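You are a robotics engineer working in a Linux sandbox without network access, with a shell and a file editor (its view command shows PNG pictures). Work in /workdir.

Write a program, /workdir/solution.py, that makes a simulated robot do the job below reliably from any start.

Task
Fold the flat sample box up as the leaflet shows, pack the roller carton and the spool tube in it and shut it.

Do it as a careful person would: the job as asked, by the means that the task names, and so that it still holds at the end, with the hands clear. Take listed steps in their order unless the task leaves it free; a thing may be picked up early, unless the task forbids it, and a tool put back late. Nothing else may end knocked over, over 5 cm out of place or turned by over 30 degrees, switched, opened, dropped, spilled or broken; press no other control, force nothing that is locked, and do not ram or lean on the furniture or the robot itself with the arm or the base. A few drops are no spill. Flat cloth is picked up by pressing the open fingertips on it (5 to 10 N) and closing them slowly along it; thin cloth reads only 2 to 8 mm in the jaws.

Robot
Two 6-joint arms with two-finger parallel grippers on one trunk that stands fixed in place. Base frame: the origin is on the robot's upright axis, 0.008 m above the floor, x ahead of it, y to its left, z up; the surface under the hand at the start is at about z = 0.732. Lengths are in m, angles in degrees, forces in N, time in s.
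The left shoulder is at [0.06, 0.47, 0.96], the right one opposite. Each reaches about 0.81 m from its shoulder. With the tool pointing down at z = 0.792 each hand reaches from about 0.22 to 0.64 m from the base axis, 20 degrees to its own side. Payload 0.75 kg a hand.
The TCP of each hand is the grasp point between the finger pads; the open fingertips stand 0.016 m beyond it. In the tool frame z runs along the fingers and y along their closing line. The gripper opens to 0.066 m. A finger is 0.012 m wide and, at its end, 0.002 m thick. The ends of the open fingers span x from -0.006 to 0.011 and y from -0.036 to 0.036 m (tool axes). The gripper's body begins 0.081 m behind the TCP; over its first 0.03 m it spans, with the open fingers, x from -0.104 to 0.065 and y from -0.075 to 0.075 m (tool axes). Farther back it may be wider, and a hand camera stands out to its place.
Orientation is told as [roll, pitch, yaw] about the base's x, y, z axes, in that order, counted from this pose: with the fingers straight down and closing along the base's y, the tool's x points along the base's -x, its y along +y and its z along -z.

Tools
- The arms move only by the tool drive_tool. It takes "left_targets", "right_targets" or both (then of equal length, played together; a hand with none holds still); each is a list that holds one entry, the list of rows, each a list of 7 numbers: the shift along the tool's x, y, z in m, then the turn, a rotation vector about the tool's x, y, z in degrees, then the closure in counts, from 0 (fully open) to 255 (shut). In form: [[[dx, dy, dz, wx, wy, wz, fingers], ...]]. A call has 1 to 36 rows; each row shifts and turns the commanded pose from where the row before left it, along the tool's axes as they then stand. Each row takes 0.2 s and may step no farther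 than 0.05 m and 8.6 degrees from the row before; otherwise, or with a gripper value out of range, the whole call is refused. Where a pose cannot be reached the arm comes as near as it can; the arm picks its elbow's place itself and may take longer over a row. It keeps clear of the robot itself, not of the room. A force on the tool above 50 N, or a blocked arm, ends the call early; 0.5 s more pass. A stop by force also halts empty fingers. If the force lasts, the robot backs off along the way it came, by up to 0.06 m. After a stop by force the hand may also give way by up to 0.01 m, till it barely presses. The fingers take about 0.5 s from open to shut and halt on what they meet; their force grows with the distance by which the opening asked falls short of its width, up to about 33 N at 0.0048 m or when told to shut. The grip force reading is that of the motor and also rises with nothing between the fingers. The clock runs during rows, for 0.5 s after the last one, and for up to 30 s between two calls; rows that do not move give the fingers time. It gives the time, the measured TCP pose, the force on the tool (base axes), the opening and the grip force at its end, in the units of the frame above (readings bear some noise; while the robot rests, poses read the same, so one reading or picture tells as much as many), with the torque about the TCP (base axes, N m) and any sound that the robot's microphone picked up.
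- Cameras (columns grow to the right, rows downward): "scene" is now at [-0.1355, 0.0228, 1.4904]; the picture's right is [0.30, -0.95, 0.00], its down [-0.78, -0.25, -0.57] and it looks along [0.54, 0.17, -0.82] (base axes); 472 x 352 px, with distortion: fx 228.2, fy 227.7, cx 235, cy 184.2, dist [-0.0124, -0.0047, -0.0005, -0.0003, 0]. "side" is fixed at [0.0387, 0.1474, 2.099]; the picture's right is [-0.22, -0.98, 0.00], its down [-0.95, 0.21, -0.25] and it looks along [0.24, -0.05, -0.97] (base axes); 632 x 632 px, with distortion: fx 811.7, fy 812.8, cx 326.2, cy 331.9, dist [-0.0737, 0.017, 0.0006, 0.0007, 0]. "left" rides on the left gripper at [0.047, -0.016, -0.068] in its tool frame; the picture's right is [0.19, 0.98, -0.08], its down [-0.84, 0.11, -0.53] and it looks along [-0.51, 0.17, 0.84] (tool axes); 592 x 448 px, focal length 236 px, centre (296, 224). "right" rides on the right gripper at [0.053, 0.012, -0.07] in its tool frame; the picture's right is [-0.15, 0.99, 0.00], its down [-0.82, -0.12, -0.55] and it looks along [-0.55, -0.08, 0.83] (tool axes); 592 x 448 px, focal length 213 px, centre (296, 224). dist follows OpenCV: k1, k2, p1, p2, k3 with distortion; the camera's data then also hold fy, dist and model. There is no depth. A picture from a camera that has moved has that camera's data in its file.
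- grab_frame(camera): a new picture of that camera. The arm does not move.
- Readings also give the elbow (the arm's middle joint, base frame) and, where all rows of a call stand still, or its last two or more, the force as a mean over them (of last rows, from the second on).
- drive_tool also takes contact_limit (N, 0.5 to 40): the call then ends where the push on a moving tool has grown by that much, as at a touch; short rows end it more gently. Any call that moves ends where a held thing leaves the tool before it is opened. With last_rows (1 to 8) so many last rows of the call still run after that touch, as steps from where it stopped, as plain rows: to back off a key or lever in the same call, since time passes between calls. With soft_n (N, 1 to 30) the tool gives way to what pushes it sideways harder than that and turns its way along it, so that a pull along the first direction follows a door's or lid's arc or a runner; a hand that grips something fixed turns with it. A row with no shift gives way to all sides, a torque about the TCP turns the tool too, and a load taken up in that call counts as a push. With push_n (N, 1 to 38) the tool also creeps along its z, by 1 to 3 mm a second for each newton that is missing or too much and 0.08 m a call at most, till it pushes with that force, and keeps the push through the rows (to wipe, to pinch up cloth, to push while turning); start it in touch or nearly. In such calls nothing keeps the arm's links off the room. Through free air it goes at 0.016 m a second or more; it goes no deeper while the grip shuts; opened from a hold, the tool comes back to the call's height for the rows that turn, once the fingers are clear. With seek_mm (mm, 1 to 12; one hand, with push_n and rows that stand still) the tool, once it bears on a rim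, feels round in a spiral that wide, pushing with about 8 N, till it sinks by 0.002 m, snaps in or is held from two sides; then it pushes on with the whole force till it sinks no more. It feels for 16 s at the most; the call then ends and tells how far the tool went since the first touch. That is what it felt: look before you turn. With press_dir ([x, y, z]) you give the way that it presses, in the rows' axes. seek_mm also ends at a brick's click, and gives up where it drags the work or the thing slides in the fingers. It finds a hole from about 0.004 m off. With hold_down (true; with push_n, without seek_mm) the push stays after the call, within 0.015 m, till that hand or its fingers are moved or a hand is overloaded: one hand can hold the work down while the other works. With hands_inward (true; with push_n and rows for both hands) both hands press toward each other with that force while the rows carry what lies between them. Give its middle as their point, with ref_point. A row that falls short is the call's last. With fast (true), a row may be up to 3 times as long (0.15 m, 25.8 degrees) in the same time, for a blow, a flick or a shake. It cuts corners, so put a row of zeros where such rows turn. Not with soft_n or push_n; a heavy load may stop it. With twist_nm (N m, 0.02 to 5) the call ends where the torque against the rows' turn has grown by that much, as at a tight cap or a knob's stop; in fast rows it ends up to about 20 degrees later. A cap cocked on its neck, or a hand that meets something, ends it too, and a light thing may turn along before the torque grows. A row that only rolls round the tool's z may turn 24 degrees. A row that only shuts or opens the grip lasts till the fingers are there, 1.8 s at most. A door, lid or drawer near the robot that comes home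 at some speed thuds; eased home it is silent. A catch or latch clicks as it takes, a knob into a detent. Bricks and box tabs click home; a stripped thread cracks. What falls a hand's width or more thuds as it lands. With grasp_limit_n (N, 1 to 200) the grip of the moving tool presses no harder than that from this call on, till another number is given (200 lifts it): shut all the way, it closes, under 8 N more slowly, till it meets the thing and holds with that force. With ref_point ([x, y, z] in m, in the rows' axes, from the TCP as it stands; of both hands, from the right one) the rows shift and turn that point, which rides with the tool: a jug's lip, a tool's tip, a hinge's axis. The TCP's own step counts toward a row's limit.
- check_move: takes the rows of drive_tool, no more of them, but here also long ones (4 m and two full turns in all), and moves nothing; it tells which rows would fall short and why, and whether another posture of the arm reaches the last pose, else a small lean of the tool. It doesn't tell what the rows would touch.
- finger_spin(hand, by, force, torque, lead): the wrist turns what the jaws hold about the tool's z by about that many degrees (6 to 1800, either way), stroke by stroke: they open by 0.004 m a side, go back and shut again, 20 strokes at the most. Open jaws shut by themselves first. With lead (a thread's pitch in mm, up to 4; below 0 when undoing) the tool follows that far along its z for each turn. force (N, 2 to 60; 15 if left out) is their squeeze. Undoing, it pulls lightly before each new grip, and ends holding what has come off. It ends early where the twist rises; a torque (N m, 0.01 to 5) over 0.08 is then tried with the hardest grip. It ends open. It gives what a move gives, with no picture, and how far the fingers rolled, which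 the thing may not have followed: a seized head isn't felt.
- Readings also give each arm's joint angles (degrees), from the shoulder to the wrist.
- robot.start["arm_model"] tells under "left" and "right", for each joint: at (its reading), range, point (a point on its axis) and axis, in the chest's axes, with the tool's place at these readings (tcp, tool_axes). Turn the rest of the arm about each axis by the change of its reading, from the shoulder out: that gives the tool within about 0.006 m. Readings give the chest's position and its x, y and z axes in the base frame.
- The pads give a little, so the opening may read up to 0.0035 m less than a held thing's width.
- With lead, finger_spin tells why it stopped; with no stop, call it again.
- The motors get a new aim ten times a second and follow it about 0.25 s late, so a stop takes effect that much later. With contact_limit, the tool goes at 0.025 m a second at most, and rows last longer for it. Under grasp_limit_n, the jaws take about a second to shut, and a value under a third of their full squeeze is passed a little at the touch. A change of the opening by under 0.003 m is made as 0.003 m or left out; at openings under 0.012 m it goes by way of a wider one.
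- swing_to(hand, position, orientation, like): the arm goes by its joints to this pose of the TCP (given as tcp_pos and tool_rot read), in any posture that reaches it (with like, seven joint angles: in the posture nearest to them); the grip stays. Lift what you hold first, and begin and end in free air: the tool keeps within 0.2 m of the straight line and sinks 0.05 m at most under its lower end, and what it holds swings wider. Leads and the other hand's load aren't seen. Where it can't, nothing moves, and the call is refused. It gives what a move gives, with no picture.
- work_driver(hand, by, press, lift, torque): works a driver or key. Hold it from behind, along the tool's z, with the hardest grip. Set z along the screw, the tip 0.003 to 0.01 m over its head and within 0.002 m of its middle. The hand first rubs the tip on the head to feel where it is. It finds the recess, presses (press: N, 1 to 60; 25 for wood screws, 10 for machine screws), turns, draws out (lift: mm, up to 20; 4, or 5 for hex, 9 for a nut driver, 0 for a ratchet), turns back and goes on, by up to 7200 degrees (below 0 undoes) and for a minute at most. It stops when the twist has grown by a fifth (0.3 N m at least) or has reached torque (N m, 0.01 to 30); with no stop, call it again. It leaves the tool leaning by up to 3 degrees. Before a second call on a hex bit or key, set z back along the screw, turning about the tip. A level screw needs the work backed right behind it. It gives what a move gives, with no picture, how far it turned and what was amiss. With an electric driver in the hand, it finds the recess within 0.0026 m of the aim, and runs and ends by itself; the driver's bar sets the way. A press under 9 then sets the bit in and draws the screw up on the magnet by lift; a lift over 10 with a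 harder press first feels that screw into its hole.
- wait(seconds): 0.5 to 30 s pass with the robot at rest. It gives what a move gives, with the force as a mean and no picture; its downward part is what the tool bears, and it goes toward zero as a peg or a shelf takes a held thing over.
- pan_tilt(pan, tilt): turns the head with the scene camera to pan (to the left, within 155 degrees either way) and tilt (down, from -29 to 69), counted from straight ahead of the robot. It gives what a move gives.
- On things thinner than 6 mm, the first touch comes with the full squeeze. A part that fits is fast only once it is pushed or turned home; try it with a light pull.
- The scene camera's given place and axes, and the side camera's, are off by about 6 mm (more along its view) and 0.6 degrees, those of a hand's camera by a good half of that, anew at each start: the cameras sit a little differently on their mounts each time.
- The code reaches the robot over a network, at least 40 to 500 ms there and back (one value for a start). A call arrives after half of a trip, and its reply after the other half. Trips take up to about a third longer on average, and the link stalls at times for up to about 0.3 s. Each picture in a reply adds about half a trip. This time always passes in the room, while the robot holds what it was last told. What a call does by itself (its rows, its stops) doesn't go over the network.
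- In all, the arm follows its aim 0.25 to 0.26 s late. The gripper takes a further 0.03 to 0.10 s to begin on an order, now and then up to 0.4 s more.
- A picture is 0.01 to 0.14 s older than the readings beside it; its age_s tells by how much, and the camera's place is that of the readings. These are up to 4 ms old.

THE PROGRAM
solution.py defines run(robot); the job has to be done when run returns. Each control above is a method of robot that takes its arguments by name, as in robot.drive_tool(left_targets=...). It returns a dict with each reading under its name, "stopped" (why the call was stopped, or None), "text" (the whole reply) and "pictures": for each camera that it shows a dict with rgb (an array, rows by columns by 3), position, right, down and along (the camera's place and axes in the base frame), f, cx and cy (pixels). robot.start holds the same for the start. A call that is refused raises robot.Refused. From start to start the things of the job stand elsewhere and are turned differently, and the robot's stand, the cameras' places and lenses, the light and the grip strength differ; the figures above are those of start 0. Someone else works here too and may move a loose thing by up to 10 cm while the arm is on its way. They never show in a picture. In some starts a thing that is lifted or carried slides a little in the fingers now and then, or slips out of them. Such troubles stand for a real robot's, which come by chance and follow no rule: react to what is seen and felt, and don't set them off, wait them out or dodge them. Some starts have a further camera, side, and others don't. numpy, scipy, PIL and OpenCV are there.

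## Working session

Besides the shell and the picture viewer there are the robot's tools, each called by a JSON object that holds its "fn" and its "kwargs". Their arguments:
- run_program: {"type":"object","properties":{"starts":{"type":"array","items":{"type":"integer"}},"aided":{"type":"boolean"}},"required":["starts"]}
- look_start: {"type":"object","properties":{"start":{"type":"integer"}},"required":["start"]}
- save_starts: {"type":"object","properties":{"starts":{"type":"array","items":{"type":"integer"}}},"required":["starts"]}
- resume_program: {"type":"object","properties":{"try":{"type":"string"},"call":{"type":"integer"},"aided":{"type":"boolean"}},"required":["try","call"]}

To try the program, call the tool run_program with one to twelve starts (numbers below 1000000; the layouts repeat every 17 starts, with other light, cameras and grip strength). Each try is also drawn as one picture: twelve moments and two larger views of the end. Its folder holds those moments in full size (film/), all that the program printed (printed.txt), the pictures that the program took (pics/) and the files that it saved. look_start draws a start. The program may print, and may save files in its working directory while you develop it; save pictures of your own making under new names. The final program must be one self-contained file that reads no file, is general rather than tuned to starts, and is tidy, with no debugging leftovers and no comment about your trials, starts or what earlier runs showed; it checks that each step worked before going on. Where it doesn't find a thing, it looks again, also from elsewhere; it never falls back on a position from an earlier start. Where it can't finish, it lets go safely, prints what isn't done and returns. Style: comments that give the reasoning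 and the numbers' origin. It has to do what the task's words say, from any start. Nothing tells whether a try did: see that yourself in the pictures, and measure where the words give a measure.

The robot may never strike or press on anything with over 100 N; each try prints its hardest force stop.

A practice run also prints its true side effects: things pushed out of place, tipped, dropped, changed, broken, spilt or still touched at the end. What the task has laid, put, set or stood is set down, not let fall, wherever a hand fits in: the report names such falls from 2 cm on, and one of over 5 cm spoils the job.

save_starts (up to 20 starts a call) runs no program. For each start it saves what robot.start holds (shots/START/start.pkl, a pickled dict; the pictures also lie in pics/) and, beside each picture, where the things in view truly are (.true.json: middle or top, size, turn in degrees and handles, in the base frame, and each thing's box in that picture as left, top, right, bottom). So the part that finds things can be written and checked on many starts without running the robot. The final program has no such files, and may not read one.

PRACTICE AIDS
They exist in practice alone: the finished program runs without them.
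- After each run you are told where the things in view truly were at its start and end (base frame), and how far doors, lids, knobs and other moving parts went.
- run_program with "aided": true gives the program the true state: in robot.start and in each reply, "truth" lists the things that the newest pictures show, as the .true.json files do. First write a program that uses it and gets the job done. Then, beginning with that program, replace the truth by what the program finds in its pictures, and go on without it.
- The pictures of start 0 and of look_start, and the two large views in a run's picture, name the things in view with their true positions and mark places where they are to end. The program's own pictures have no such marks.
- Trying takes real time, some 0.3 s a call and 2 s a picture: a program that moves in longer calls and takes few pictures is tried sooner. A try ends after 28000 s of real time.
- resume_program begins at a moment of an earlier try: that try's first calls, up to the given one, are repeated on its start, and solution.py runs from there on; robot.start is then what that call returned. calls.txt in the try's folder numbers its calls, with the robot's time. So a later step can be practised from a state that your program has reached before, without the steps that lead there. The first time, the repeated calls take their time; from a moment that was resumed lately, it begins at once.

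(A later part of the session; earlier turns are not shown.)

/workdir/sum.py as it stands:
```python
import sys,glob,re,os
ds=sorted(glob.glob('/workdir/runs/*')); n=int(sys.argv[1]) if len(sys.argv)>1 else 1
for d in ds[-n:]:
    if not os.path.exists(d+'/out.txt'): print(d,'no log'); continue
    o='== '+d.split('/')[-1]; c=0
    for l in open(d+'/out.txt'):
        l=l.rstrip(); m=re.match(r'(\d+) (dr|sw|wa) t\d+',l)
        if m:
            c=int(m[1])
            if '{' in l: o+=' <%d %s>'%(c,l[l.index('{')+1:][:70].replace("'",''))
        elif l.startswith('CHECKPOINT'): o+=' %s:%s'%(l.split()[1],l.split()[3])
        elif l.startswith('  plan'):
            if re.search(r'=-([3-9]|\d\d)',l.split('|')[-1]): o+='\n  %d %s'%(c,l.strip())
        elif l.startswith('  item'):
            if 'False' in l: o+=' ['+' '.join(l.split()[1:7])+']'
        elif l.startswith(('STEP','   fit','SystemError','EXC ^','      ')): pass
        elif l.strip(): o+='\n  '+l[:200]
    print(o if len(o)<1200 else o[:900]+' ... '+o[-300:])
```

{"fn": "run_program", "kwargs": {"starts": [1,5,6,8,10,11,12,13,16], "aided": true}}

```text
start 1: the program ran to its end; ended at 1134 s after 438 calls; force stops 0; side effects: none; picture: runs/046_start1/film.png
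truly, at the start (base frame, m): flat sample box middle [0.312, -0.116, 0.746], turned 158.0 degrees; roller carton middle [0.377, 0.145, 0.754], turned 40.0 degrees; flat sample box inside top [0.311, -0.117, 0.747], turned 158.0 degrees; spool tube middle [0.547, 0.207, 0.755], turned 34.0 degrees; flat sample box inner wall middle [0.368, 0.026, 0.746], turned to 0.0 degrees (shut 90.0, open 0.0); flat sample box wall top middle [0.358, 0.001, 0.746], turned to -0.0 degrees (shut 90.0, open 0.0); flat sample box right front ear middle [0.246, 0.018, 0.746], turned to -0.0 degrees (shut 90.0, open 0.0); flat sample box back wall middle [0.276, -0.207, 0.746], turned to -0.0 degrees (shut 90.0, open 0.0); flat sample box left side middle [0.415, -0.156, 0.746], turned to 0.0 degrees (shut 90.0, open 0.0); flat sample box front wall middle [0.348, -0.024, 0.746], turned to -0.0 degrees (shut 90.0, open 0.0); flat sample box left back ear middle [0.379, -0.247, 0.746], turned to 0.0 degrees (shut 90.0, open 0.0); flat sample box right side middle [0.209, -0.075, 0.746], turned to 0.0 degrees (shut 90.0, open 0.0); flat sample box left front ear middle [0.452, -0.063, 0.746], turned to -0.0 degrees (shut 90.0, open 0.0); flat sample box right back ear middle [0.173, -0.166, 0.746], turned to 0.0 degrees (shut 90.0, open 0.0); flat sample box lid middle [0.242, -0.293, 0.746], turned to 0.0 degrees (shut 90.0, open 0.0); flat sample box left lid wing middle [0.334, -0.333, 0.746], turned to 0.0 degrees (shut 90.0, open 0.0)
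truly, at the end (base frame, m): flat sample box middle [0.36, 0.001, 0.746], turned 163.0 degrees; roller carton middle [0.364, 0.016, 0.757], turned -17.0 degrees; flat sample box inside top [0.36, 0.0, 0.747], turned 163.0 degrees; spool tube middle [0.349, -0.034, 0.758], turned -17.0 degrees; flat sample box right back ear middle [0.283, -0.049, 0.77], turned to 89.7 degrees (shut 90.0, open 0.0); flat sample box back wall middle [0.339, -0.07, 0.77], turned to 90.1 degrees (shut 90.0, open 0.0); flat sample box left back ear middle [0.397, -0.084, 0.77], turned to 89.7 degrees (shut 90.0, open 0.0); flat sample box lid middle [0.359, -0.003, 0.794], turned to 90.1 degrees (shut 90.0, open 0.0); flat sample box right lid wing middle [0.28, 0.023, 0.776], turned to 87.8 degrees (shut 90.0, open 0.0); flat sample box right side middle [0.277, 0.026, 0.77], turned to 89.8 degrees (shut 90.0, open 0.0); flat sample box left lid wing middle [0.439, -0.024, 0.776], turned to 87.7 degrees (shut 90.0, open 0.0); flat sample box left side middle [0.443, -0.024, 0.77], turned to 89.2 degrees (shut 90.0, open 0.0); flat sample box right front ear middle [0.325, 0.086, 0.77], turned to 89.6 degrees (shut 90.0, open 0.0); flat sample box wall top middle [0.38, 0.069, 0.794], turned to 90.4 degrees (shut 90.0, open 0.0)
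truly, parts that move: flat sample box inner wall turns from 90 (shut) to 0 (open) degrees: 0 at the start, 0 to 112.3 on the way, 88.8 at the end; flat sample box wall top turns from 90 (shut) to 0 (open) degrees: -0 at the start, -0.1 to 97.7 on the way, 90.4 at the end; flat sample box right front ear turns from 90 (shut) to 0 (open) degrees: -0 at the start, -0 to 129.6 on the way, 89.6 at the end; flat sample box back wall turns from 90 (shut) to 0 (open) degrees: -0 at the start, -1.3 to 90.5 on the way, 90.1 at the end; flat sample box left side turns from 90 (shut) to 0 (open) degrees: 0 at the start, 0 to 128.6 on the way, 89.2 at the end; flat sample box front wall turns from 90 (shut) to 0 (open) degrees: -0 at the start, -2 to 90.6 on the way, 89.4 at the end; flat sample box left back ear turns from 90 (shut) to 0 (open) degrees: 0 at the start, 0 to 129.8 on the way, 89.7 at the end; flat sample box right side turns from 90 (shut) to 0 (open) degrees: 0 at the start, 0 to 129.4 on the way, 89.8 at the end
DONE

start 5: the program ran to its end; ended at 777 s after 321 calls; force stops 0; side effects: sample box left side is still touched; picture: runs/046_start5/film.png
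truly, at the start (base frame, m): flat sample box middle [0.332, -0.153, 0.734], turned 119.0 degrees; roller carton middle [0.582, 0.022, 0.743], turned 58.0 degrees; flat sample box inside top [0.331, -0.154, 0.736], turned 119.0 degrees; spool tube middle [0.365, 0.123, 0.744], turned -128.0 degrees; leaflet middle [0.507, -0.358, 0.866], turned -133.0 degrees; flat sample box left side middle [0.385, -0.25, 0.734], turned to 0.0 degrees (shut 90.0, open 0.0); flat sample box left back ear middle [0.3, -0.297, 0.734], turned to 0.0 degrees (shut 90.0, open 0.0); flat sample box left front ear middle [0.473, -0.202, 0.734], turned to -0.0 degrees (shut 90.0, open 0.0); flat sample box back wall middle [0.246, -0.2, 0.734], turned to -0.0 degrees (shut 90.0, open 0.0); flat sample box left lid wing middle [0.21, -0.334, 0.734], turned to 0.0 degrees (shut 90.0, open 0.0); flat sample box front wall middle [0.418, -0.105, 0.734], turned to -0.0 degrees (shut 90.0, open 0.0); flat sample box wall top middle [0.442, -0.092, 0.734], turned to -0.0 degrees (shut 90.0, open 0.0); flat sample box right front ear middle [0.366, -0.008, 0.734], turned to -0.0 degrees (shut 90.0, open 0.0); flat sample box right side middle [0.279, -0.056, 0.734], turned to 0.0 degrees (shut 90.0, open 0.0); flat sample box inner wall middle [0.466, -0.079, 0.734], turned to 0.0 degrees (shut 90.0, open 0.0); flat sample box lid middle [0.164, -0.245, 0.734], turned to 0.0 degrees (shut 90.0, open 0.0)
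truly, at the end (base frame, m): flat sample box middle [0.399, 0.074, 0.737], turned -180.0 degrees; roller carton middle [0.582, 0.022, 0.743], turned 58.0 degrees; flat sample box inside top [0.399, 0.073, 0.739], turned -180.0 degrees; spool tube middle [0.563, 0.262, 0.744], turned -61.0 degrees; flat sample box left side middle [0.486, 0.075, 0.764], turned to 87.0 degrees (shut 90.0, open 0.0); flat sample box left back ear middle [0.46, -0.003, 0.765], turned to 75.9 degrees (shut 90.0, open 0.0); flat sample box left front ear middle [0.456, 0.149, 0.764], turned to 82.2 degrees (shut 90.0, open 0.0); flat sample box back wall middle [0.399, -0.024, 0.738], turned to 0.2 degrees (shut 90.0, open 0.0); flat sample box front wall middle [0.398, 0.168, 0.752], turned to 37.5 degrees (shut 90.0, open 0.0); flat sample box right back ear middle [0.331, -0.003, 0.765], turned to 75.4 degrees (shut 90.0, open 0.0); flat sample box wall top middle [0.397, 0.188, 0.769], turned to 24.9 degrees (shut 90.0, open 0.0); flat sample box left lid wing middle [0.5, -0.12, 0.741], turned to 0.1 degrees (shut 90.0, open 0.0); flat sample box inner wall middle [0.397, 0.2, 0.793], turned to 1.3 degrees (shut 90.0, open 0.0); flat sample box right side middle [0.305, 0.074, 0.758], turned to 74.9 degrees (shut 90.0, open 0.0); flat sample box right front ear middle [0.332, 0.152, 0.766], turned to 75.3 degrees (shut 90.0, open 0.0); flat sample box lid middle [0.399, -0.117, 0.738], turned to -0.0 degrees (shut 90.0, open 0.0)
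truly, parts that move: flat sample box left side turns from 90 (shut) to 0 (open) degrees: 0 at the start, 0 to 128.8 on the way, 87 at the end; flat sample box left back ear turns from 90 (shut) to 0 (open) degrees: 0 at the start, -1.3 to 130.4 on the way, 75.9 at the end; flat sample box left front ear turns from 90 (shut) to 0 (open) degrees: -0 at the start, -0.7 to 128.8 on the way, 82.2 at the end; flat sample box back wall turns from 90 (shut) to 0 (open) degrees: -0 at the start, -1 to 2.6 on the way, 0.2 at the end; flat sample box left lid wing turns from 90 (shut) to 0 (open) degrees: 0 at the start, 0 to 0.1 on the way, 0.1 at the end; flat sample box front wall turns from 90 (shut) to 0 (open) degrees: -0 at the start, -0 to 90.6 on the way, 37.5 at the end; flat sample box wall top turns from 90 (shut) to 0 (open) degrees: -0 at the start, -0.1 to 50.6 on the way, 24.9 at the end; flat sample box right front ear turns from 90 (shut) to 0 (open) degrees: -0 at the start, -0 to 129.6 on the way, 75.3 at the end
EXC

start 6: the program ran to its end; ended at 1099 s after 450 calls; force stops 0; side effects: none; picture: runs/046_start6/film.png
truly, at the start (base frame, m): flat sample box middle [0.322, -0.118, 0.741], turned 164.0 degrees; roller carton middle [0.449, 0.192, 0.749], turned -133.0 degrees; flat sample box inside top [0.322, -0.119, 0.742], turned 164.0 degrees; spool tube middle [0.319, 0.207, 0.75], turned 37.0 degrees; flat sample box back wall middle [0.294, -0.212, 0.741], turned to -0.0 degrees (shut 90.0, open 0.0); flat sample box inner wall middle [0.365, 0.029, 0.741], turned to 0.0 degrees (shut 90.0, open 0.0); flat sample box left side middle [0.428, -0.149, 0.741], turned to 0.0 degrees (shut 90.0, open 0.0); flat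 sample box front wall middle [0.35, -0.023, 0.741], turned to -0.0 degrees (shut 90.0, open 0.0); flat sample box left back ear middle [0.401, -0.243, 0.741], turned to 0.0 degrees (shut 90.0, open 0.0); flat sample box right side middle [0.216, -0.087, 0.741], turned to 0.0 degrees (shut 90.0, open 0.0); flat sample box wall top middle [0.358, 0.003, 0.741], turned to -0.0 degrees (shut 90.0, open 0.0); flat sample box right front ear middle [0.244, 0.009, 0.741], turned to -0.0 degrees (shut 90.0, open 0.0); flat sample box right back ear middle [0.189, -0.18, 0.741], turned to 0.0 degrees (shut 90.0, open 0.0); flat sample box left front ear middle [0.456, -0.053, 0.741], turned to -0.0 degrees (shut 90.0, open 0.0); flat sample box lid middle [0.268, -0.301, 0.741], turned to 0.0 degrees (shut 90.0, open 0.0); flat sample box left lid wing middle [0.363, -0.332, 0.741], turned to 0.0 degrees (shut 90.0, open 0.0)
truly, at the end (base frame, m): flat sample box middle [0.369, 0.008, 0.741], turned 166.0 degrees; roller carton middle [0.373, 0.022, 0.752], turned -14.0 degrees; flat sample box inside top [0.369, 0.007, 0.742], turned 166.0 degrees; spool tube middle [0.364, -0.029, 0.753], turned 166.0 degrees; flat sample box right back ear middle [0.294, -0.046, 0.765], turned to 89.6 degrees (shut 90.0, open 0.0); flat sample box back wall middle [0.352, -0.064, 0.765], turned to 89.8 degrees (shut 90.0, open 0.0); flat sample box left back ear middle [0.41, -0.075, 0.765], turned to 89.6 degrees (shut 90.0, open 0.0); flat sample box lid middle [0.368, 0.003, 0.787], turned to 91.2 degrees (shut 90.0, open 0.0); flat sample box right lid wing middle [0.288, 0.026, 0.769], turned to 87.7 degrees (shut 90.0, open 0.0); flat sample box right side middle [0.285, 0.029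, 0.765], turned to 89.2 degrees (shut 90.0, open 0.0); flat sample box right front ear middle [0.33, 0.091, 0.765], turned to 89.6 degrees (shut 90.0, open 0.0); flat sample box left lid wing middle [0.449, -0.014, 0.769], turned to 87.7 degrees (shut 90.0, open 0.0); flat sample box left side middle [0.454, -0.012, 0.765], turned to 89.2 degrees (shut 90.0, open 0.0); flat sample box wall top middle [0.386, 0.077, 0.789], turned to 90.1 degrees (shut 90.0, open 0.0)
truly, parts that move: flat sample box back wall turns from 90 (shut) to 0 (open) degrees: -0 at the start, -1.2 to 90.5 on the way, 89.8 at the end; flat sample box inner wall turns from 90 (shut) to 0 (open) degrees: 0 at the start, 0 to 110 on the way, 89 at the end; flat sample box left side turns from 90 (shut) to 0 (open) degrees: 0 at the start, 0 to 129.9 on the way, 89.2 at the end; flat sample box front wall turns from 90 (shut) to 0 (open) degrees: -0 at the start, -0 to 90.7 on the way, 89.4 at the end; flat sample box left back ear turns from 90 (shut) to 0 (open) degrees: 0 at the start, -0.1 to 129.4 on the way, 89.6 at the end; flat sample box right side turns from 90 (shut) to 0 (open) degrees: 0 at the start, 0 to 122.9 on the way, 89.2 at the end; flat sample box wall top turns from 90 (shut) to 0 (open) degrees: -0 at the start, -0.1 to 97.7 on the way, 90.1 at the end; flat sample box right front ear turns from 90 (shut) to 0 (open) degrees: -0 at the start, -0 to 128.6 on the way, 89.6 at the end
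DONE

start 8: the program ran to its end; ended at 1171 s after 434 calls; force stops 0; side effects: none; picture: runs/046_start8/film.png
truly, at the start (base frame, m): flat sample box middle [0.4, -0.109, 0.75], turned -169.0 degrees; roller carton middle [0.566, 0.138, 0.759], turned 32.0 degrees; flat sample box inside top [0.4, -0.111, 0.752], turned -169.0 degrees; spool tube middle [0.325, 0.176, 0.76], turned 152.0 degrees; flat sample box right side middle [0.292, -0.131, 0.75], turned to 0.0 degrees (shut 90.0, open 0.0); flat sample box right back ear middle [0.311, -0.227, 0.75], turned to 0.0 degrees (shut 90.0, open 0.0); flat sample box right front ear middle [0.272, -0.033, 0.75], turned to -0.0 degrees (shut 90.0, open 0.0); flat sample box back wall middle [0.419, -0.206, 0.75], turned to -0.0 degrees (shut 90.0, open 0.0); flat sample box front wall middle [0.381, -0.013, 0.75], turned to -0.0 degrees (shut 90.0, open 0.0); flat sample box wall top middle [0.376, 0.014, 0.75], turned to -0.0 degrees (shut 90.0, open 0.0); flat sample box inner wall middle [0.371, 0.04, 0.75], turned to 0.0 degrees (shut 90.0, open 0.0); flat sample box right lid wing middle [0.339, -0.319, 0.75], turned to 0.0 degrees (shut 90.0, open 0.0); flat sample box left side middle [0.509, -0.088, 0.75], turned to 0.0 degrees (shut 90.0, open 0.0); flat sample box lid middle [0.437, -0.297, 0.75], turned to 0.0 degrees (shut 90.0, open 0.0); flat sample box left back ear middle [0.527, -0.184, 0.75], turned to 0.0 degrees (shut 90.0, open 0.0); flat sample box left front ear middle [0.489, 0.01, 0.75], turned to -0.0 degrees (shut 90.0, open 0.0)
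truly, at the end (base frame, m): flat sample box middle [0.355, 0.007, 0.75], turned 159.0 degrees; roller carton middle [0.359, 0.018, 0.762], turned -21.0 degrees; flat sample box inside top [0.354, 0.005, 0.752], turned 159.0 degrees; spool tube middle [0.344, -0.031, 0.763], turned -21.0 degrees; flat sample box back wall middle [0.328, -0.062, 0.775], turned to 90.2 degrees (shut 90.0, open 0.0); flat sample box right back ear middle [0.274, -0.038, 0.775], turned to 89.7 degrees (shut 90.0, open 0.0); flat sample box left back ear middle [0.385, -0.081, 0.775], turned to 89.7 degrees (shut 90.0, open 0.0); flat sample box lid middle [0.353, 0.002, 0.796], turned to 92.3 degrees (shut 90.0, open 0.0); flat sample box right lid wing middle [0.277, 0.034, 0.777], turned to 87.8 degrees (shut 90.0, open 0.0); flat sample box right side middle [0.274, 0.038, 0.775], turned to 89.4 degrees (shut 90.0, open 0.0); flat sample box left lid wing middle [0.431, -0.025, 0.777], turned to 87.8 degrees (shut 90.0, open 0.0); flat sample box right front ear middle [0.327, 0.094, 0.775], turned to 89.6 degrees (shut 90.0, open 0.0); flat sample box left side middle [0.436, -0.024, 0.775], turned to 89.4 degrees (shut 90.0, open 0.0); flat sample box wall top middle [0.38, 0.073, 0.799], turned to 89.6 degrees (shut 90.0, open 0.0)
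truly, parts that move: flat sample box right side turns from 90 (shut) to 0 (open) degrees: 0 at the start, 0 to 128.3 on the way, 89.4 at the end; flat sample box right back ear turns from 90 (shut) to 0 (open) degrees: 0 at the start, 0 to 129.9 on the way, 89.7 at the end; flat sample box right front ear turns from 90 (shut) to 0 (open) degrees: -0 at the start, -0 to 130 on the way, 89.6 at the end; flat sample box back wall turns from 90 (shut) to 0 (open) degrees: -0 at the start, -1.2 to 90.5 on the way, 90.2 at the end; flat sample box front wall turns from 90 (shut) to 0 (open) degrees: -0 at the start, -0.7 to 90.6 on the way, 89.4 at the end; flat sample box wall top turns from 90 (shut) to 0 (open) degrees: -0 at the start, -0.1 to 97.5 on the way, 89.6 at the end; flat sample box inner wall turns from 90 (shut) to 0 (open) degrees: 0 at the start, 0 to 112.4 on the way, 89.6 at the end; flat sample box right lid wing turns from 90 (shut) to 0 (open) degrees: 0 at the start, 0 to 108.6 on the way, 87.8 at the end
DONE

start 10: the program ran to its end; ended at 1265 s after 463 calls; force stops 0; side effects: none; picture: runs/046_start10/film.png
truly, at the start (base frame, m): flat sample box middle [0.424, -0.06, 0.74], turned 171.0 degrees; roller carton middle [0.443, 0.253, 0.748], turned 38.0 degrees; flat sample box inside top [0.424, -0.062, 0.741], turned 171.0 degrees; spool tube middle [0.319, 0.177, 0.749], turned 81.0 degrees; flat sample box right side middle [0.314, -0.043, 0.74], turned to 0.0 degrees (shut 90.0, open 0.0); flat sample box right back ear middle [0.3, -0.14, 0.74], turned to 0.0 degrees (shut 90.0, open 0.0); flat sample box right front ear middle [0.33, 0.056, 0.74], turned to -0.0 degrees (shut 90.0, open 0.0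); flat sample box back wall middle [0.409, -0.157, 0.74], turned to -0.0 degrees (shut 90.0, open 0.0); flat sample box right lid wing middle [0.295, -0.237, 0.74], turned to 0.0 degrees (shut 90.0, open 0.0); flat sample box front wall middle [0.439, 0.037, 0.74], turned to -0.0 degrees (shut 90.0, open 0.0); flat sample box wall top middle [0.443, 0.064, 0.74], turned to -0.0 degrees (shut 90.0, open 0.0); flat sample box lid middle [0.395, -0.249, 0.74], turned to 0.0 degrees (shut 90.0, open 0.0); flat sample box inner wall middle [0.447, 0.091, 0.74], turned to 0.0 degrees (shut 90.0, open 0.0); flat sample box left side middle [0.533, -0.077, 0.74], turned to 0.0 degrees (shut 90.0, open 0.0); flat sample box left back ear middle [0.518, -0.173, 0.74], turned to 0.0 degrees (shut 90.0, open 0.0); flat sample box left front ear middle [0.548, 0.022, 0.74], turned to -0.0 degrees (shut 90.0, open 0.0)
truly, at the end (base frame, m): flat sample box middle [0.371, 0.136, 0.74], turned -162.0 degrees; roller carton middle [0.365, 0.144, 0.751], turned 17.0 degrees; flat sample box inside top [0.371, 0.135, 0.741], turned -162.0 degrees; spool tube middle [0.38, 0.095, 0.752], turned 18.0 degrees; flat sample box lid flap middle [0.422, -0.019, 0.915], turned to 50.9 degrees (shut 90.0, open 0.0); flat sample box wall top middle [0.348, 0.204, 0.788], turned to 91.1 degrees (shut 90.0, open 0.0); flat sample box left lid wing middle [0.498, 0.045, 0.846], turned to 58.6 degrees (shut 90.0, open 0.0); flat sample box lid middle [0.415, 0.004, 0.836], turned to 15.8 degrees (shut 90.0, open 0.0); flat sample box inner wall middle [0.349, 0.2, 0.764], turned to 88.0 degrees (shut 90.0, open 0.0); flat sample box front wall middle [0.347, 0.207, 0.764], turned to 89.4 degrees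 (shut 90.0, open 0.0); flat sample box right lid wing middle [0.323, -0.014, 0.846], turned to 56.1 degrees (shut 90.0, open 0.0); flat sample box left front ear middle [0.403, 0.222, 0.764], turned to 89.6 degrees (shut 90.0, open 0.0); flat sample box left side middle [0.453, 0.164, 0.764], turned to 89.3 degrees (shut 90.0, open 0.0); flat sample box right front ear middle [0.294, 0.186, 0.764], turned to 89.6 degrees (shut 90.0, open 0.0); flat sample box right side middle [0.288, 0.109, 0.764], turned to 89.3 degrees (shut 90.0, open 0.0); flat sample box left back ear middle [0.45, 0.086, 0.764], turned to 86.0 degrees (shut 90.0, open 0.0)
truly, parts that move: flat sample box right side turns from 90 (shut) to 0 (open) degrees: 0 at the start, 0 to 129.2 on the way, 89.3 at the end; flat sample box right back ear turns from 90 (shut) to 0 (open) degrees: 0 at the start, 0 to 129.3 on the way, 86.1 at the end; flat sample box right front ear turns from 90 (shut) to 0 (open) degrees: -0 at the start, -0 to 129.2 on the way, 89.6 at the end; flat sample box back wall turns from 90 (shut) to 0 (open) degrees: -0 at the start, -1.2 to 90.5 on the way, 46.4 at the end; flat sample box right lid wing turns from 90 (shut) to 0 (open) degrees: 0 at the start, -0.3 to 101.6 on the way, 56.1 at the end; flat sample box front wall turns from 90 (shut) to 0 (open) degrees: -0 at the start, -1.7 to 90.6 on the way, 89.4 at the end; flat sample box wall top turns from 90 (shut) to 0 (open) degrees: -0 at the start, -0.1 to 97.5 on the way, 91.1 at the end; flat sample box lid turns from 90 (shut) to 0 (open) degrees: 0 at the start, -0.2 to 37.7 on the way, 15.8 at the end
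EXC

start 11: the program ran to its end; ended at 128 s after 58 calls; force stops 0; side effects: none; picture: runs/046_start11/film.png
truly, at the start (base frame, m): flat sample box middle [0.424, -0.187, 0.741], turned 178.0 degrees; roller carton middle [0.559, 0.043, 0.75], turned -113.0 degrees; flat sample box inside top [0.424, -0.188, 0.743], turned 178.0 degrees; spool tube middle [0.341, 0.074, 0.751], turned -58.0 degrees; flat sample box back wall middle [0.42, -0.285, 0.741], turned to -0.0 degrees (shut 90.0, open 0.0); flat sample box left back ear middle [0.531, -0.288, 0.741], turned to 0.0 degrees (shut 90.0, open 0.0); leaflet middle [0.676, -0.291, 0.873], turned -101.0 degrees; flat sample box left side middle [0.535, -0.191, 0.741], turned to 0.0 degrees (shut 90.0, open 0.0); flat sample box lid middle [0.417, -0.378, 0.741], turned to 0.0 degrees (shut 90.0, open 0.0); flat sample box left lid wing middle [0.517, -0.385, 0.741], turned to 0.0 degrees (shut 90.0, open 0.0); flat sample box right back ear middle [0.31, -0.28, 0.741], turned to 0.0 degrees (shut 90.0, open 0.0); flat sample box right side middle [0.314, -0.182, 0.741], turned to 0.0 degrees (shut 90.0, open 0.0); flat sample box right lid wing middle [0.317, -0.377, 0.741], turned to 0.0 degrees (shut 90.0, open 0.0); flat sample box front wall middle [0.428, -0.088, 0.741], turned to -0.0 degrees (shut 90.0, open 0.0); flat sample box lid flap middle [0.413, -0.466, 0.741], turned to 0.0 degrees (shut 90.0, open 0.0); flat sample box left front ear middle [0.539, -0.091, 0.741], turned to -0.0 degrees (shut 90.0, open 0.0)
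truly, at the end (base frame, m): flat sample box middle [0.424, -0.187, 0.741], turned 178.0 degrees; roller carton middle [0.599, 0.023, 0.75], turned -115.0 degrees; flat sample box inside top [0.424, -0.188, 0.743], turned 178.0 degrees; spool tube middle [0.359, 0.294, 0.751], turned 1.0 degrees; flat sample box inner wall middle [0.43, -0.034, 0.741], turned to 0.0 degrees (shut 90.0, open 0.0); flat sample box left front ear middle [0.539, -0.091, 0.741], turned to -0.0 degrees (shut 90.0, open 0.0); flat sample box wall top middle [0.429, -0.061, 0.741], turned to -0.0 degrees (shut 90.0, open 0.0); flat sample box front wall middle [0.428, -0.088, 0.741], turned to -0.0 degrees (shut 90.0, open 0.0); flat sample box left side middle [0.535, -0.191, 0.741], turned to 0.0 degrees (shut 90.0, open 0.0); flat sample box right front ear middle [0.318, -0.082, 0.741], turned to -0.0 degrees (shut 90.0, open 0.0); flat sample box right back ear middle [0.31, -0.28, 0.741], turned to 0.0 degrees (shut 90.0, open 0.0); flat sample box right lid wing middle [0.317, -0.377, 0.741], turned to 0.0 degrees (shut 90.0, open 0.0); flat sample box right side middle [0.314, -0.182, 0.741], turned to 0.0 degrees (shut 90.0, open 0.0); flat sample box back wall middle [0.42, -0.285, 0.741], turned to -0.0 degrees (shut 90.0, open 0.0); flat sample box lid middle [0.417, -0.378, 0.741], turned to 0.0 degrees (shut 90.0, open 0.0); flat sample box left back ear middle [0.531, -0.288, 0.741], turned to 0.0 degrees (shut 90.0, open 0.0)
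truly, parts that move: flat sample box back wall turns from 90 (shut) to 0 (open) degrees: -0 at the start, -0 to -0 on the way, -0 at the end; flat sample box left back ear turns from 90 (shut) to 0 (open) degrees: 0 at the start, 0 to 0 on the way, 0 at the end; flat sample box left side turns from 90 (shut) to 0 (open) degrees: 0 at the start, 0 to 0 on the way, 0 at the end; flat sample box lid turns from 90 (shut) to 0 (open) degrees: 0 at the start, 0 to 0 on the way, 0 at the end; flat sample box left lid wing turns from 90 (shut) to 0 (open) degrees: 0 at the start, 0 to 0 on the way, 0 at the end; flat sample box right back ear turns from 90 (shut) to 0 (open) degrees: 0 at the start, 0 to 0 on the way, 0 at the end; flat sample box right side turns from 90 (shut) to 0 (open) degrees: 0 at the start, 0 to 0 on the way, 0 at the end; flat sample box right lid wing turns from 90 (shut) to 0 (open) degrees: 0 at the start, 0 to 0 on the way, 0 at the end
EXC

start 12: the program ran to its end; ended at 1289 s after 459 calls; force stops 0; side effects: none; picture: runs/046_start12/film.png
truly, at the start (base frame, m): flat sample box middle [0.304, -0.056, 0.746], turned -166.0 degrees; roller carton middle [0.398, 0.208, 0.754], turned -25.0 degrees; flat sample box inside top [0.304, -0.058, 0.747], turned -166.0 degrees; spool tube middle [0.542, 0.172, 0.755], turned 75.0 degrees; flat sample box left side middle [0.412, -0.03, 0.746], turned to 0.0 degrees (shut 90.0, open 0.0); flat sample box back wall middle [0.327, -0.151, 0.746], turned to -0.0 degrees (shut 90.0, open 0.0); flat sample box front wall middle [0.281, 0.039, 0.746], turned to -0.0 degrees (shut 90.0, open 0.0); flat sample box left back ear middle [0.435, -0.125, 0.746], turned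 to 0.0 degrees (shut 90.0, open 0.0); flat sample box left front ear middle [0.388, 0.067, 0.746], turned to -0.0 degrees (shut 90.0, open 0.0); flat sample box wall top middle [0.274, 0.066, 0.746], turned to -0.0 degrees (shut 90.0, open 0.0); flat sample box right side middle [0.197, -0.082, 0.746], turned to 0.0 degrees (shut 90.0, open 0.0); flat sample box inner wall middle [0.268, 0.092, 0.746], turned to 0.0 degrees (shut 90.0, open 0.0); flat sample box right back ear middle [0.22, -0.177, 0.746], turned to 0.0 degrees (shut 90.0, open 0.0); flat sample box lid middle [0.35, -0.242, 0.746], turned to 0.0 degrees (shut 90.0, open 0.0); flat sample box left lid wing middle [0.448, -0.221, 0.746], turned to 0.0 degrees (shut 90.0, open 0.0); flat sample box right lid wing middle [0.253, -0.269, 0.746], turned to 0.0 degrees (shut 90.0, open 0.0)
truly, at the end (base frame, m): flat sample box middle [0.347, 0.019, 0.746], turned 160.0 degrees; roller carton middle [0.35, 0.032, 0.757], turned -21.0 degrees; flat sample box inside top [0.347, 0.018, 0.747], turned 160.0 degrees; spool tube middle [0.333, -0.016, 0.758], turned 160.0 degrees; flat sample box back wall middle [0.322, -0.051, 0.77], turned to 89.4 degrees (shut 90.0, open 0.0); flat sample box right back ear middle [0.267, -0.027, 0.77], turned to 89.5 degrees (shut 90.0, open 0.0); flat sample box left back ear middle [0.379, -0.068, 0.77], turned to 89.5 degrees (shut 90.0, open 0.0); flat sample box lid middle [0.345, 0.014, 0.79], turned to 93.3 degrees (shut 90.0, open 0.0); flat sample box right lid wing middle [0.269, 0.045, 0.772], turned to 87.8 degrees (shut 90.0, open 0.0); flat sample box right side middle [0.266, 0.049, 0.77], turned to 89.5 degrees (shut 90.0, open 0.0); flat sample box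 wall top middle [0.372, 0.086, 0.794], turned to 89.9 degrees (shut 90.0, open 0.0); flat sample box left lid wing middle [0.424, -0.013, 0.772], turned to 87.8 degrees (shut 90.0, open 0.0); flat sample box front wall middle [0.373, 0.089, 0.77], turned to 89.4 degrees (shut 90.0, open 0.0); flat sample box left side middle [0.429, -0.011, 0.77], turned to 89.5 degrees (shut 90.0, open 0.0); flat sample box inner wall middle [0.371, 0.082, 0.77], turned to 89.2 degrees (shut 90.0, open 0.0); flat sample box lid flap middle [0.369, 0.079, 0.767], turned to 86.7 degrees (shut 90.0, open 0.0)
truly, parts that move: flat sample box left side turns from 90 (shut) to 0 (open) degrees: 0 at the start, 0 to 128.6 on the way, 89.5 at the end; flat sample box back wall turns from 90 (shut) to 0 (open) degrees: -0 at the start, -1.2 to 90.5 on the way, 89.4 at the end; flat sample box front wall turns from 90 (shut) to 0 (open) degrees: -0 at the start, -1.3 to 90.6 on the way, 89.4 at the end; flat sample box left back ear turns from 90 (shut) to 0 (open) degrees: 0 at the start, 0 to 129.2 on the way, 89.5 at the end; flat sample box left front ear turns from 90 (shut) to 0 (open) degrees: -0 at the start, -0.7 to 129.5 on the way, 89.6 at the end; flat sample box wall top turns from 90 (shut) to 0 (open) degrees: -0 at the start, -0.1 to 97.5 on the way, 89.9 at the end; flat sample box right side turns from 90 (shut) to 0 (open) degrees: 0 at the start, 0 to 129.2 on the way, 89.5 at the end; flat sample box inner wall turns from 90 (shut) to 0 (open) degrees: 0 at the start, 0 to 113.8 on the way, 89.2 at the end
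DONE

start 13: the program ran to its end; ended at 1024 s after 512 calls; force stops 0; side effects: none; picture: runs/046_start13/film.png
truly, at the start (base frame, m): flat sample box middle [0.42, -0.037, 0.735], turned 148.0 degrees; roller carton middle [0.435, 0.181, 0.744], turned 43.0 degrees; flat sample box inside top [0.419, -0.038, 0.737], turned 148.0 degrees; spool tube middle [0.6, 0.228, 0.745], turned 26.0 degrees; flat sample box back wall middle [0.367, -0.12, 0.735], turned to -0.0 degrees (shut 90.0, open 0.0); flat sample box right back ear middle [0.274, -0.061, 0.735], turned to 0.0 degrees (shut 90.0, open 0.0); flat sample box lid middle [0.318, -0.199, 0.735], turned to 0.0 degrees (shut 90.0, open 0.0); flat sample box right lid wing middle [0.231, -0.148, 0.735], turned to 0.0 degrees (shut 90.0, open 0.0); flat sample box right side middle [0.326, 0.022, 0.735], turned to 0.0 degrees (shut 90.0, open 0.0); flat sample box left back ear middle [0.461, -0.178, 0.735], turned to 0.0 degrees (shut 90.0, open 0.0); flat sample box left lid wing middle [0.401, -0.254, 0.735], turned to 0.0 degrees (shut 90.0, open 0.0); flat sample box right front ear middle [0.379, 0.107, 0.735], turned to -0.0 degrees (shut 90.0, open 0.0); flat sample box lid flap middle [0.271, -0.274, 0.735], turned to 0.0 degrees (shut 90.0, open 0.0); flat sample box left side middle [0.513, -0.095, 0.735], turned to 0.0 degrees (shut 90.0, open 0.0); flat sample box inner wall middle [0.501, 0.093, 0.735], turned to 0.0 degrees (shut 90.0, open 0.0); flat sample box front wall middle [0.472, 0.047, 0.735], turned to -0.0 degrees (shut 90.0, open 0.0)
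truly, at the end (base frame, m): flat sample box middle [0.362, -0.024, 0.735], turned 166.0 degrees; roller carton middle [0.435, 0.322, 0.744], turned 0.0 degrees; flat sample box inside top [0.361, -0.026, 0.737], turned 166.0 degrees; spool tube middle [0.6, 0.228, 0.745], turned 26.0 degrees; flat sample box back wall middle [0.338, -0.12, 0.735], turned to 0.0 degrees (shut 90.0, open 0.0); flat sample box right back ear middle [0.248, -0.096, 0.758], turned to 0.0 degrees (shut 90.0, open 0.0); flat sample box right side middle [0.272, -0.002, 0.758], turned to 75.4 degrees (shut 90.0, open 0.0); flat sample box left back ear middle [0.445, -0.146, 0.735], turned to 0.2 degrees (shut 90.0, open 0.0); flat sample box left side middle [0.469, -0.051, 0.735], turned to 0.5 degrees (shut 90.0, open 0.0); flat sample box lid middle [0.315, -0.21, 0.735], turned to -0.0 degrees (shut 90.0, open 0.0); flat sample box front wall middle [0.386, 0.071, 0.735], turned to 0.2 degrees (shut 90.0, open 0.0); flat sample box left lid wing middle [0.411, -0.237, 0.735], turned to 0.3 degrees (shut 90.0, open 0.0); flat sample box right front ear middle [0.296, 0.095, 0.758], turned to 0.0 degrees (shut 90.0, open 0.0); flat sample box right lid wing middle [0.217, -0.188, 0.735], turned to 0.0 degrees (shut 90.0, open 0.0); flat sample box wall top middle [0.392, 0.098, 0.735], turned to -0.0 degrees (shut 90.0, open 0.0); flat sample box left front ear middle [0.493, 0.046, 0.735], turned to 0.2 degrees (shut 90.0, open 0.0)
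truly, parts that move: flat sample box back wall turns from 90 (shut) to 0 (open) degrees: -0 at the start, -0 to 0.2 on the way, 0 at the end; flat sample box right back ear turns from 90 (shut) to 0 (open) degrees: 0 at the start, 0 to 0.2 on the way, 0 at the end; flat sample box lid turns from 90 (shut) to 0 (open) degrees: 0 at the start, 0 to 0 on the way, -0 at the end; flat sample box right lid wing turns from 90 (shut) to 0 (open) degrees: 0 at the start, 0 to 0 on the way, 0 at the end; flat sample box right side turns from 90 (shut) to 0 (open) degrees: 0 at the start, 0 to 128.8 on the way, 75.4 at the end; flat sample box left back ear turns from 90 (shut) to 0 (open) degrees: 0 at the start, 0 to 0.3 on the way, 0.2 at the end; flat sample box left lid wing turns from 90 (shut) to 0 (open) degrees: 0 at the start, 0 to 0.4 on the way, 0.3 at the end; flat sample box right front ear turns from 90 (shut) to 0 (open) degrees: -0 at the start, -0 to -0 on the way, 0 at the end
EXC

start 16: the program ran to its end; ended at 1104 s after 419 calls; force stops 0; side effects: none; picture: runs/046_start16/film.png
truly, at the start (base frame, m): flat sample box middle [0.368, -0.003, 0.751], turned -162.0 degrees; roller carton middle [0.425, 0.213, 0.76], turned 137.0 degrees; flat sample box inside top [0.368, -0.005, 0.753], turned -162.0 degrees; spool tube middle [0.297, 0.218, 0.761], turned -178.0 degrees; flat sample box right side middle [0.262, -0.038, 0.751], turned to 0.0 degrees (shut 90.0, open 0.0); flat sample box right front ear middle [0.232, 0.058, 0.751], turned to -0.0 degrees (shut 90.0, open 0.0); flat sample box right back ear middle [0.292, -0.13, 0.751], turned to 0.0 degrees (shut 90.0, open 0.0); flat sample box front wall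 middle [0.337, 0.09, 0.751], turned to -0.0 degrees (shut 90.0, open 0.0); flat sample box back wall middle [0.398, -0.097, 0.751], turned to -0.0 degrees (shut 90.0, open 0.0); flat sample box inner wall middle [0.321, 0.142, 0.751], turned to 0.0 degrees (shut 90.0, open 0.0); flat sample box wall top middle [0.329, 0.116, 0.751], turned to -0.0 degrees (shut 90.0, open 0.0); flat sample box left front ear middle [0.442, 0.126, 0.751], turned to -0.0 degrees (shut 90.0, open 0.0); flat sample box left side middle [0.473, 0.031, 0.751], turned to 0.0 degrees (shut 90.0, open 0.0); flat sample box right lid wing middle [0.332, -0.219, 0.751], turned to 0.0 degrees (shut 90.0, open 0.0); flat sample box lid middle [0.426, -0.185, 0.751], turned to 0.0 degrees (shut 90.0, open 0.0); flat sample box left back ear middle [0.503, -0.062, 0.751], turned to 0.0 degrees (shut 90.0, open 0.0)
truly, at the end (base frame, m): flat sample box middle [0.354, 0.021, 0.751], turned 160.0 degrees; roller carton middle [0.357, 0.034, 0.763], turned 160.0 degrees; spool tube middle [0.34, -0.015, 0.764], turned -20.0 degrees; flat sample box back wall middle [0.329, -0.049, 0.776], turned to 89.8 degrees (shut 90.0, open 0.0); flat sample box right back ear middle [0.274, -0.026, 0.776], turned to 89.6 degrees (shut 90.0, open 0.0); flat sample box left back ear middle [0.387, -0.066, 0.776], turned to 89.6 degrees (shut 90.0, open 0.0); flat sample box lid middle [0.353, 0.016, 0.796], turned to 92.9 degrees (shut 90.0, open 0.0); flat sample box right lid wing middle [0.276, 0.046, 0.778], turned to 87.8 degrees (shut 90.0, open 0.0); flat sample box right front ear middle [0.324, 0.107, 0.776], turned to 89.6 degrees (shut 90.0, open 0.0); flat sample box right side middle [0.273,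 0.05, 0.776], turned to 89.5 degrees (shut 90.0, open 0.0); flat sample box left lid wing middle [0.431, -0.01, 0.778], turned to 87.8 degrees (shut 90.0, open 0.0); flat sample box wall top middle [0.379, 0.088, 0.8], turned to 88.8 degrees (shut 90.0, open 0.0); flat sample box left side middle [0.436, -0.009, 0.776], turned to 89.5 degrees (shut 90.0, open 0.0); flat sample box front wall middle [0.38, 0.091, 0.776], turned to 89.4 degrees (shut 90.0, open 0.0); flat sample box inner wall middle [0.377, 0.084, 0.776], turned to 90.4 degrees (shut 90.0, open 0.0)
truly, parts that move: flat sample box right side turns from 90 (shut) to 0 (open) degrees: 0 at the start, 0 to 129.4 on the way, 89.5 at the end; flat sample box right front ear turns from 90 (shut) to 0 (open) degrees: -0 at the start, -0 to 129.8 on the way, 89.6 at the end; flat sample box right back ear turns from 90 (shut) to 0 (open) degrees: 0 at the start, 0 to 129.1 on the way, 89.6 at the end; flat sample box front wall turns from 90 (shut) to 0 (open) degrees: -0 at the start, -2 to 90.7 on the way, 89.4 at the end; flat sample box back wall turns from 90 (shut) to 0 (open) degrees: -0 at the start, -1.8 to 90.5 on the way, 89.8 at the end; flat sample box inner wall turns from 90 (shut) to 0 (open) degrees: 0 at the start, 0 to 114.7 on the way, 90.4 at the end; flat sample box wall top turns from 90 (shut) to 0 (open) degrees: -0 at the start, -0.1 to 97.3 on the way, 88.8 at the end; flat sample box left front ear turns from 90 (shut) to 0 (open) degrees: -0 at the start, -0 to 129.8 on the way, 89.6 at the end
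DONE
```

```bash
cd /workdir && python3 sum.py 9
```

```text
== 046_start1 1:18 2:43 3:112 4:183 5:211 6:239 7:259 <276 heard: click, click}> 8:287 9:313 10:366 11:381 12:396 13:435
  DONE 0
== 046_start10 1:19 2:44 3:127
  157 plan take a side left 1 side- 1 40 0 | deck=-9 4s 4:214 5:243 6:271 7:291 <308 heard: click, click}> 8:319 9:345 10:399 11:414 12:429
  MISHAP 445 a wing sits on a side @ shut>tuck_wings
  455 plan take a side left 1 side- -1 20 20 | wrist=-2 deck=6 card=-14 0s
  MISHAP 457 there is no room to take a side @ shut>tuck_wings>take_side>choose
  461 plan take a side left 1 side- -1 20 20 | wrist=-2 deck=6 card=-14 0s
  MISHAP 463 there is no room to take a side @ shut>tuck_wings>take_side>choose
== 046_start11 1:18
  MISHAP 36 the roller carton is not in the fingers @ make_room>set_aside>carry
  MISHAP 50 the roller carton is not in the fingers @ make_room>set_aside>carry
  57 plan carry the roller carton right (-1, -45, -12, -22) 41 0 | reach=-41 wrist=11 bench=13 card=8 1s
  MISHAP 58 there is no room to carry the roller carton @ make_room>set_aside>carry>choose
== 046_start12 1:18
  MISHAP 37 stopped in row 5 (left hand): the held thing left the tool; the commanded pose is now the measured one @ make_room>set_aside>carry>move>drive <38 stopped: "stopped in row 5 (left hand): the force on the tool change> 2:59 3:124 4:197 5:226 6:254 7:274 <291 heard: click, click}> 8:302 9:328 10:387 11:402 12:417 13:456
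  DONE 1
== 046_start13 1:18 2:31
  MISHAP 161 a side does not stay up @ first_side>raise_side
  MISHAP 297 a side does not stay up @ first_side>raise_side 3:394
  MISHAP 512 a side does not stay up @ second_side>raise_side
== 046_start16 1:18 2:43 3:109 4:164 5:193 6:221 7:241 <259 heard: click, click}> 8:270 9:296 10:342 11:357 12:372 13:416
  DONE 0
== 046_start5 1:18 2:31 3:125 4:179 5:217 6:246 7:266 <272 right hand out of reach, approached as far as the arm can: row 13 (>
  MISHAP 272 row 13 (row 13: joint 2 at its end (1 is at the shoulder); short by 0.007 m and 0.0 degrees) @ lock_front>roll_front>slide>move>drive <295 right hand out of reach, approached as far as the arm can: row 9 (r>
  MISHAP 295 row 9 (row 9: joint 2 at its end (1 is at the shoulder); short by 0.007 m and 0.0 degrees) @ lock_front>roll_front>slide>move>drive <321 right hand out of reach, approached as far as the arm can: row 9 (r>
  MISHAP 321 row 9 (row 9: joint 2 at its end (1 is at the shoulder); short by 0.008 m and 0.0 degrees) @ lock_front>roll_front>slide>move>drive
== 046_start6 1:18 2:43 3:110 4:181 5:214 6:242 7:262 <279 heard: click, click}> 8:290 9:316 10:370 11:385 12:401 13:447
  DONE 0
== 046_start8 1:18 2:43 3:112 4:167 5:195 6:223 7:243 <260 heard: click, click}> 8:271 9:297 10:357 11:372 12:393 13:431
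  DONE 0
```

```bash
cd /workdir; cp -r src src_046; cat l.sh m.sh; ./m.sh 31 125 046_start13 | cut -c1-220
```

```text
#!/bin/bash
# l.sh from to [run]: only the lines in this range
cd /workdir; python3 - "$@" <<'Q'
import sys,glob,re
a=sys.argv[1:]; lo,hi=int(a[0]),int(a[1])
d=sorted(glob.glob('runs/'+(a[2] if len(a)>2 else '*')))[-1]; n=0
for l in open(d+'/out.txt'):
    l=l.rstrip(); m=re.match(r'(\d+) (dr|sw|wa) t\d+',l)
    if m: n=int(m[1])
    if lo<=n<=hi:
        l=re.sub(r' (dr) t\d+','',l); l=re.sub(r'([bF])\[(.*?)\]',lambda m:m[1]+'['+' '.join('%.0f'%float(x) for x in m[2].split())+']',l)
        print(l[:200])
Q
n() { /workdir/l.sh "$@" | grep -v "^   fit" | cut -c1-230; }; n "$@"
31 wa t57
CHECKPOINT 2 046_start13 31 t57
STEP 2 fold up the first side
32 R b[25 -127 218] e[0.6 0.4 1.4] F[-1 -3 -1] w66.1
35 R b[5 -117 139] e[0.3 -0.7 -0.5] F[1 4 -1] w66.1
38 R b[-7 -92 107] e[1.3 0.5 1.3] F[0 -3 1] w66.1
41 R b[15 -173 56] e[-0.4 0.4 1.5] F[-0 1 2] w66.1
44 R b[-33 -82 113] e[0.5 0.3 0.5] F[0 0 2] w66.1
47 R b[-50 -342 244] e[-0.7 -1.0 -1.7] F[0 2 0] w66.1
48 L b[-27 31 108] e[-0.4 -2.1 1.4] F[-4 1 1] w64.7
51 L b[-29 139 62] e[-0.1 1.2 0.5] F[0 -0 1] w64.7
54 L b[-37 14 110] e[-0.9 0.1 -0.4] F[1 -0 -2] w64.7
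  plan lever up a side right 40 side- 1 -25 0 |  0s
57 L b[-387 345 244] e[-0.5 -0.1 -1.4] F[2 1 0] w64.7
58 R b[-105 -21 18] e[0.8 0.8 0.5] F[0 -4 1] w66.1
60 R b[-105 -22 -1] e[0.2 -0.6 -0.2] F[-0 1 14] w65.8
61 R b[-107 -22 -1] e[-3.4 -0.6 -0.4] F[-0 1 9] w60.6
62 R b[-107 -23 -1] e[-3.0 -1.4 -1.1] F[-1 8 14] w60.6
63 R b[-98 -24 7] e[3.0 -2.2 -4.2] F[-4 -2 34] w43.8
64 R b[-94 -24 14] e[1.1 -2.2 -5.3] F[-3 -0 26] w42.9
65 R b[-98 -23 8] e[2.8 -1.8 -3.0] F[0 7 4] w45.2
66 R b[-106 -23 14] e[0.8 -1.6 -2.0] F[0 4 -3] w65.5
67 R b[-95 -22 64] e[-1.8 -0.1 -0.7] F[-0 1 -2] w65.5
68 R b[26 -50 206] e[-0.4 -0.6 -1.7] F[2 6 -0] w65.5
  plan lever up a side right 40 side- 1 -25 0 |  0s
71 R b[-107 -21 18] e[-1.6 0.4 0.5] F[0 -5 1] w65.5
73 R b[-107 -22 -1] e[-1.8 0.0 -0.0] F[-0 1 13] w65.5
74 R b[-109 -22 -1] e[-5.0 -0.2 -0.3] F[-0 2 11] w61.5
75 R b[-109 -22 -1] e[-4.8 -0.8 -1.1] F[-1 6 16] w61.5
76 R b[-100 -24 7] e[1.1 -1.9 -4.2] F[-3 -2 35] w44.4
77 R b[-96 -24 14] e[-0.8 -1.9 -5.2] F[-4 -3 28] w43.5
78 R b[-100 -23 9] e[1.1 -1.1 -2.6] F[0 6 3] w45.5
79 R b[-105 -24 15] e[1.4 -2.0 -0.9] F[-0 3 -2] w66.1
80 R b[-95 -21 64] e[-1.4 0.2 -0.8] F[-1 1 -2] w66.1
81 R b[26 -50 206] e[-0.2 -0.5 -2.0] F[1 5 -0] w66.1
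  plan lever up a side right 40 side- 1 -25 0 |  0s
84 R b[-106 -20 18] e[-0.6 1.3 0.9] F[0 -5 1] w66.1
86 R b[-106 -22 -1] e[-0.5 0.1 -0.2] F[0 1 15] w65.8
87 R b[-108 -22 -1] e[-4.0 -0.1 -0.4] F[-1 2 9] w60.9
88 R b[-108 -23 -1] e[-3.9 -1.2 -1.2] F[-1 6 15] w60.9
89 R b[-99 -24 7] e[2.5 -2.2 -4.6] F[-3 -0 33] w43.5
90 R b[-95 -24 14] e[0.1 -2.1 -5.3] F[-4 -1 26] w42.9
91 R b[-99 -23 8] e[2.4 -1.6 -2.8] F[-1 6 4] w44.9
92 R b[-106 -22 16] e[0.2 -0.3 -0.2] F[0 7 -2] w66.1
93 R b[-95 -20 64] e[-1.3 1.2 -0.5] F[-0 1 -3] w66.1
94 R b[25 -51 206] e[-1.1 -0.9 -1.5] F[2 5 -0] w66.1
  plan lever up a side right 40 side- 1 -25 0 |  0s
97 R b[-107 -22 18] e[-1.4 -0.3 0.5] F[0 -5 1] w66.1
99 R b[-107 -22 -1] e[-1.3 -0.6 -0.2] F[0 -2 9] w65.8
100 R b[-108 -22 -1] e[-4.5 -0.6 -0.6] F[-1 -0 9] w60.9
101 R b[-108 -23 -1] e[-4.4 -1.0 -1.4] F[-1 6 16] w60.9
102 R b[-99 -24 6] e[2.0 -2.0 -4.9] F[-3 -3 34] w41.8
103 R b[-96 -24 13] e[-0.2 -2.1 -6.0] F[-4 -1 26] w41.2
104 R b[-99 -23 8] e[2.1 -1.4 -3.3] F[1 6 4] w43.2
105 R b[-106 -22 15] e[0.4 -0.2 -0.6] F[1 6 -2] w66.1
106 R b[-94 -22 63] e[-1.0 -0.0 -1.1] F[-1 0 -3] w66.1
107 R b[26 -50 206] e[0.2 -0.1 -1.4] F[2 5 0] w66.1
  plan lever up a side right 40 side- 1 -25 0 |  0s
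110 R b[-107 -21 19] e[-1.6 1.0 1.4] F[0 -4 1] w66.1
112 R b[-107 -22 -1] e[-1.7 -0.0 -0.2] F[-0 0 12] w65.8
113 R b[-108 -22 -1] e[-4.5 -0.2 -0.6] F[-0 -0 9] w60.9
114 R b[-108 -22 -1] e[-4.5 -0.7 -1.3] F[-1 8 14] w60.9
115 R b[-99 -23 7] e[2.2 -1.7 -4.6] F[-4 -1 34] w42.6
116 R b[-96 -23 13] e[-0.2 -1.7 -6.0] F[-4 -0 26] w41.8
117 R b[-99 -23 8] e[2.1 -1.6 -2.9] F[0 7 4] w44.1
118 R b[-105 -22 16] e[1.3 0.1 -0.4] F[0 6 -2] w66.1
119 R b[-95 -21 64] e[-1.8 0.3 -0.6] F[1 -1 -3] w66.1
120 R b[26 -50 206] e[-0.2 -0.5 -1.6] F[2 6 -0] w66.1
  plan lever up a side right 40 side- 1 -25 0 |  0s
123 R b[-107 -21 18] e[-1.2 0.9 0.6] F[0 -4 1] w66.1
125 R b[-107 -20 -1] e[-1.3 1.2 -0.2] F[0 -1 11] w65.8
```

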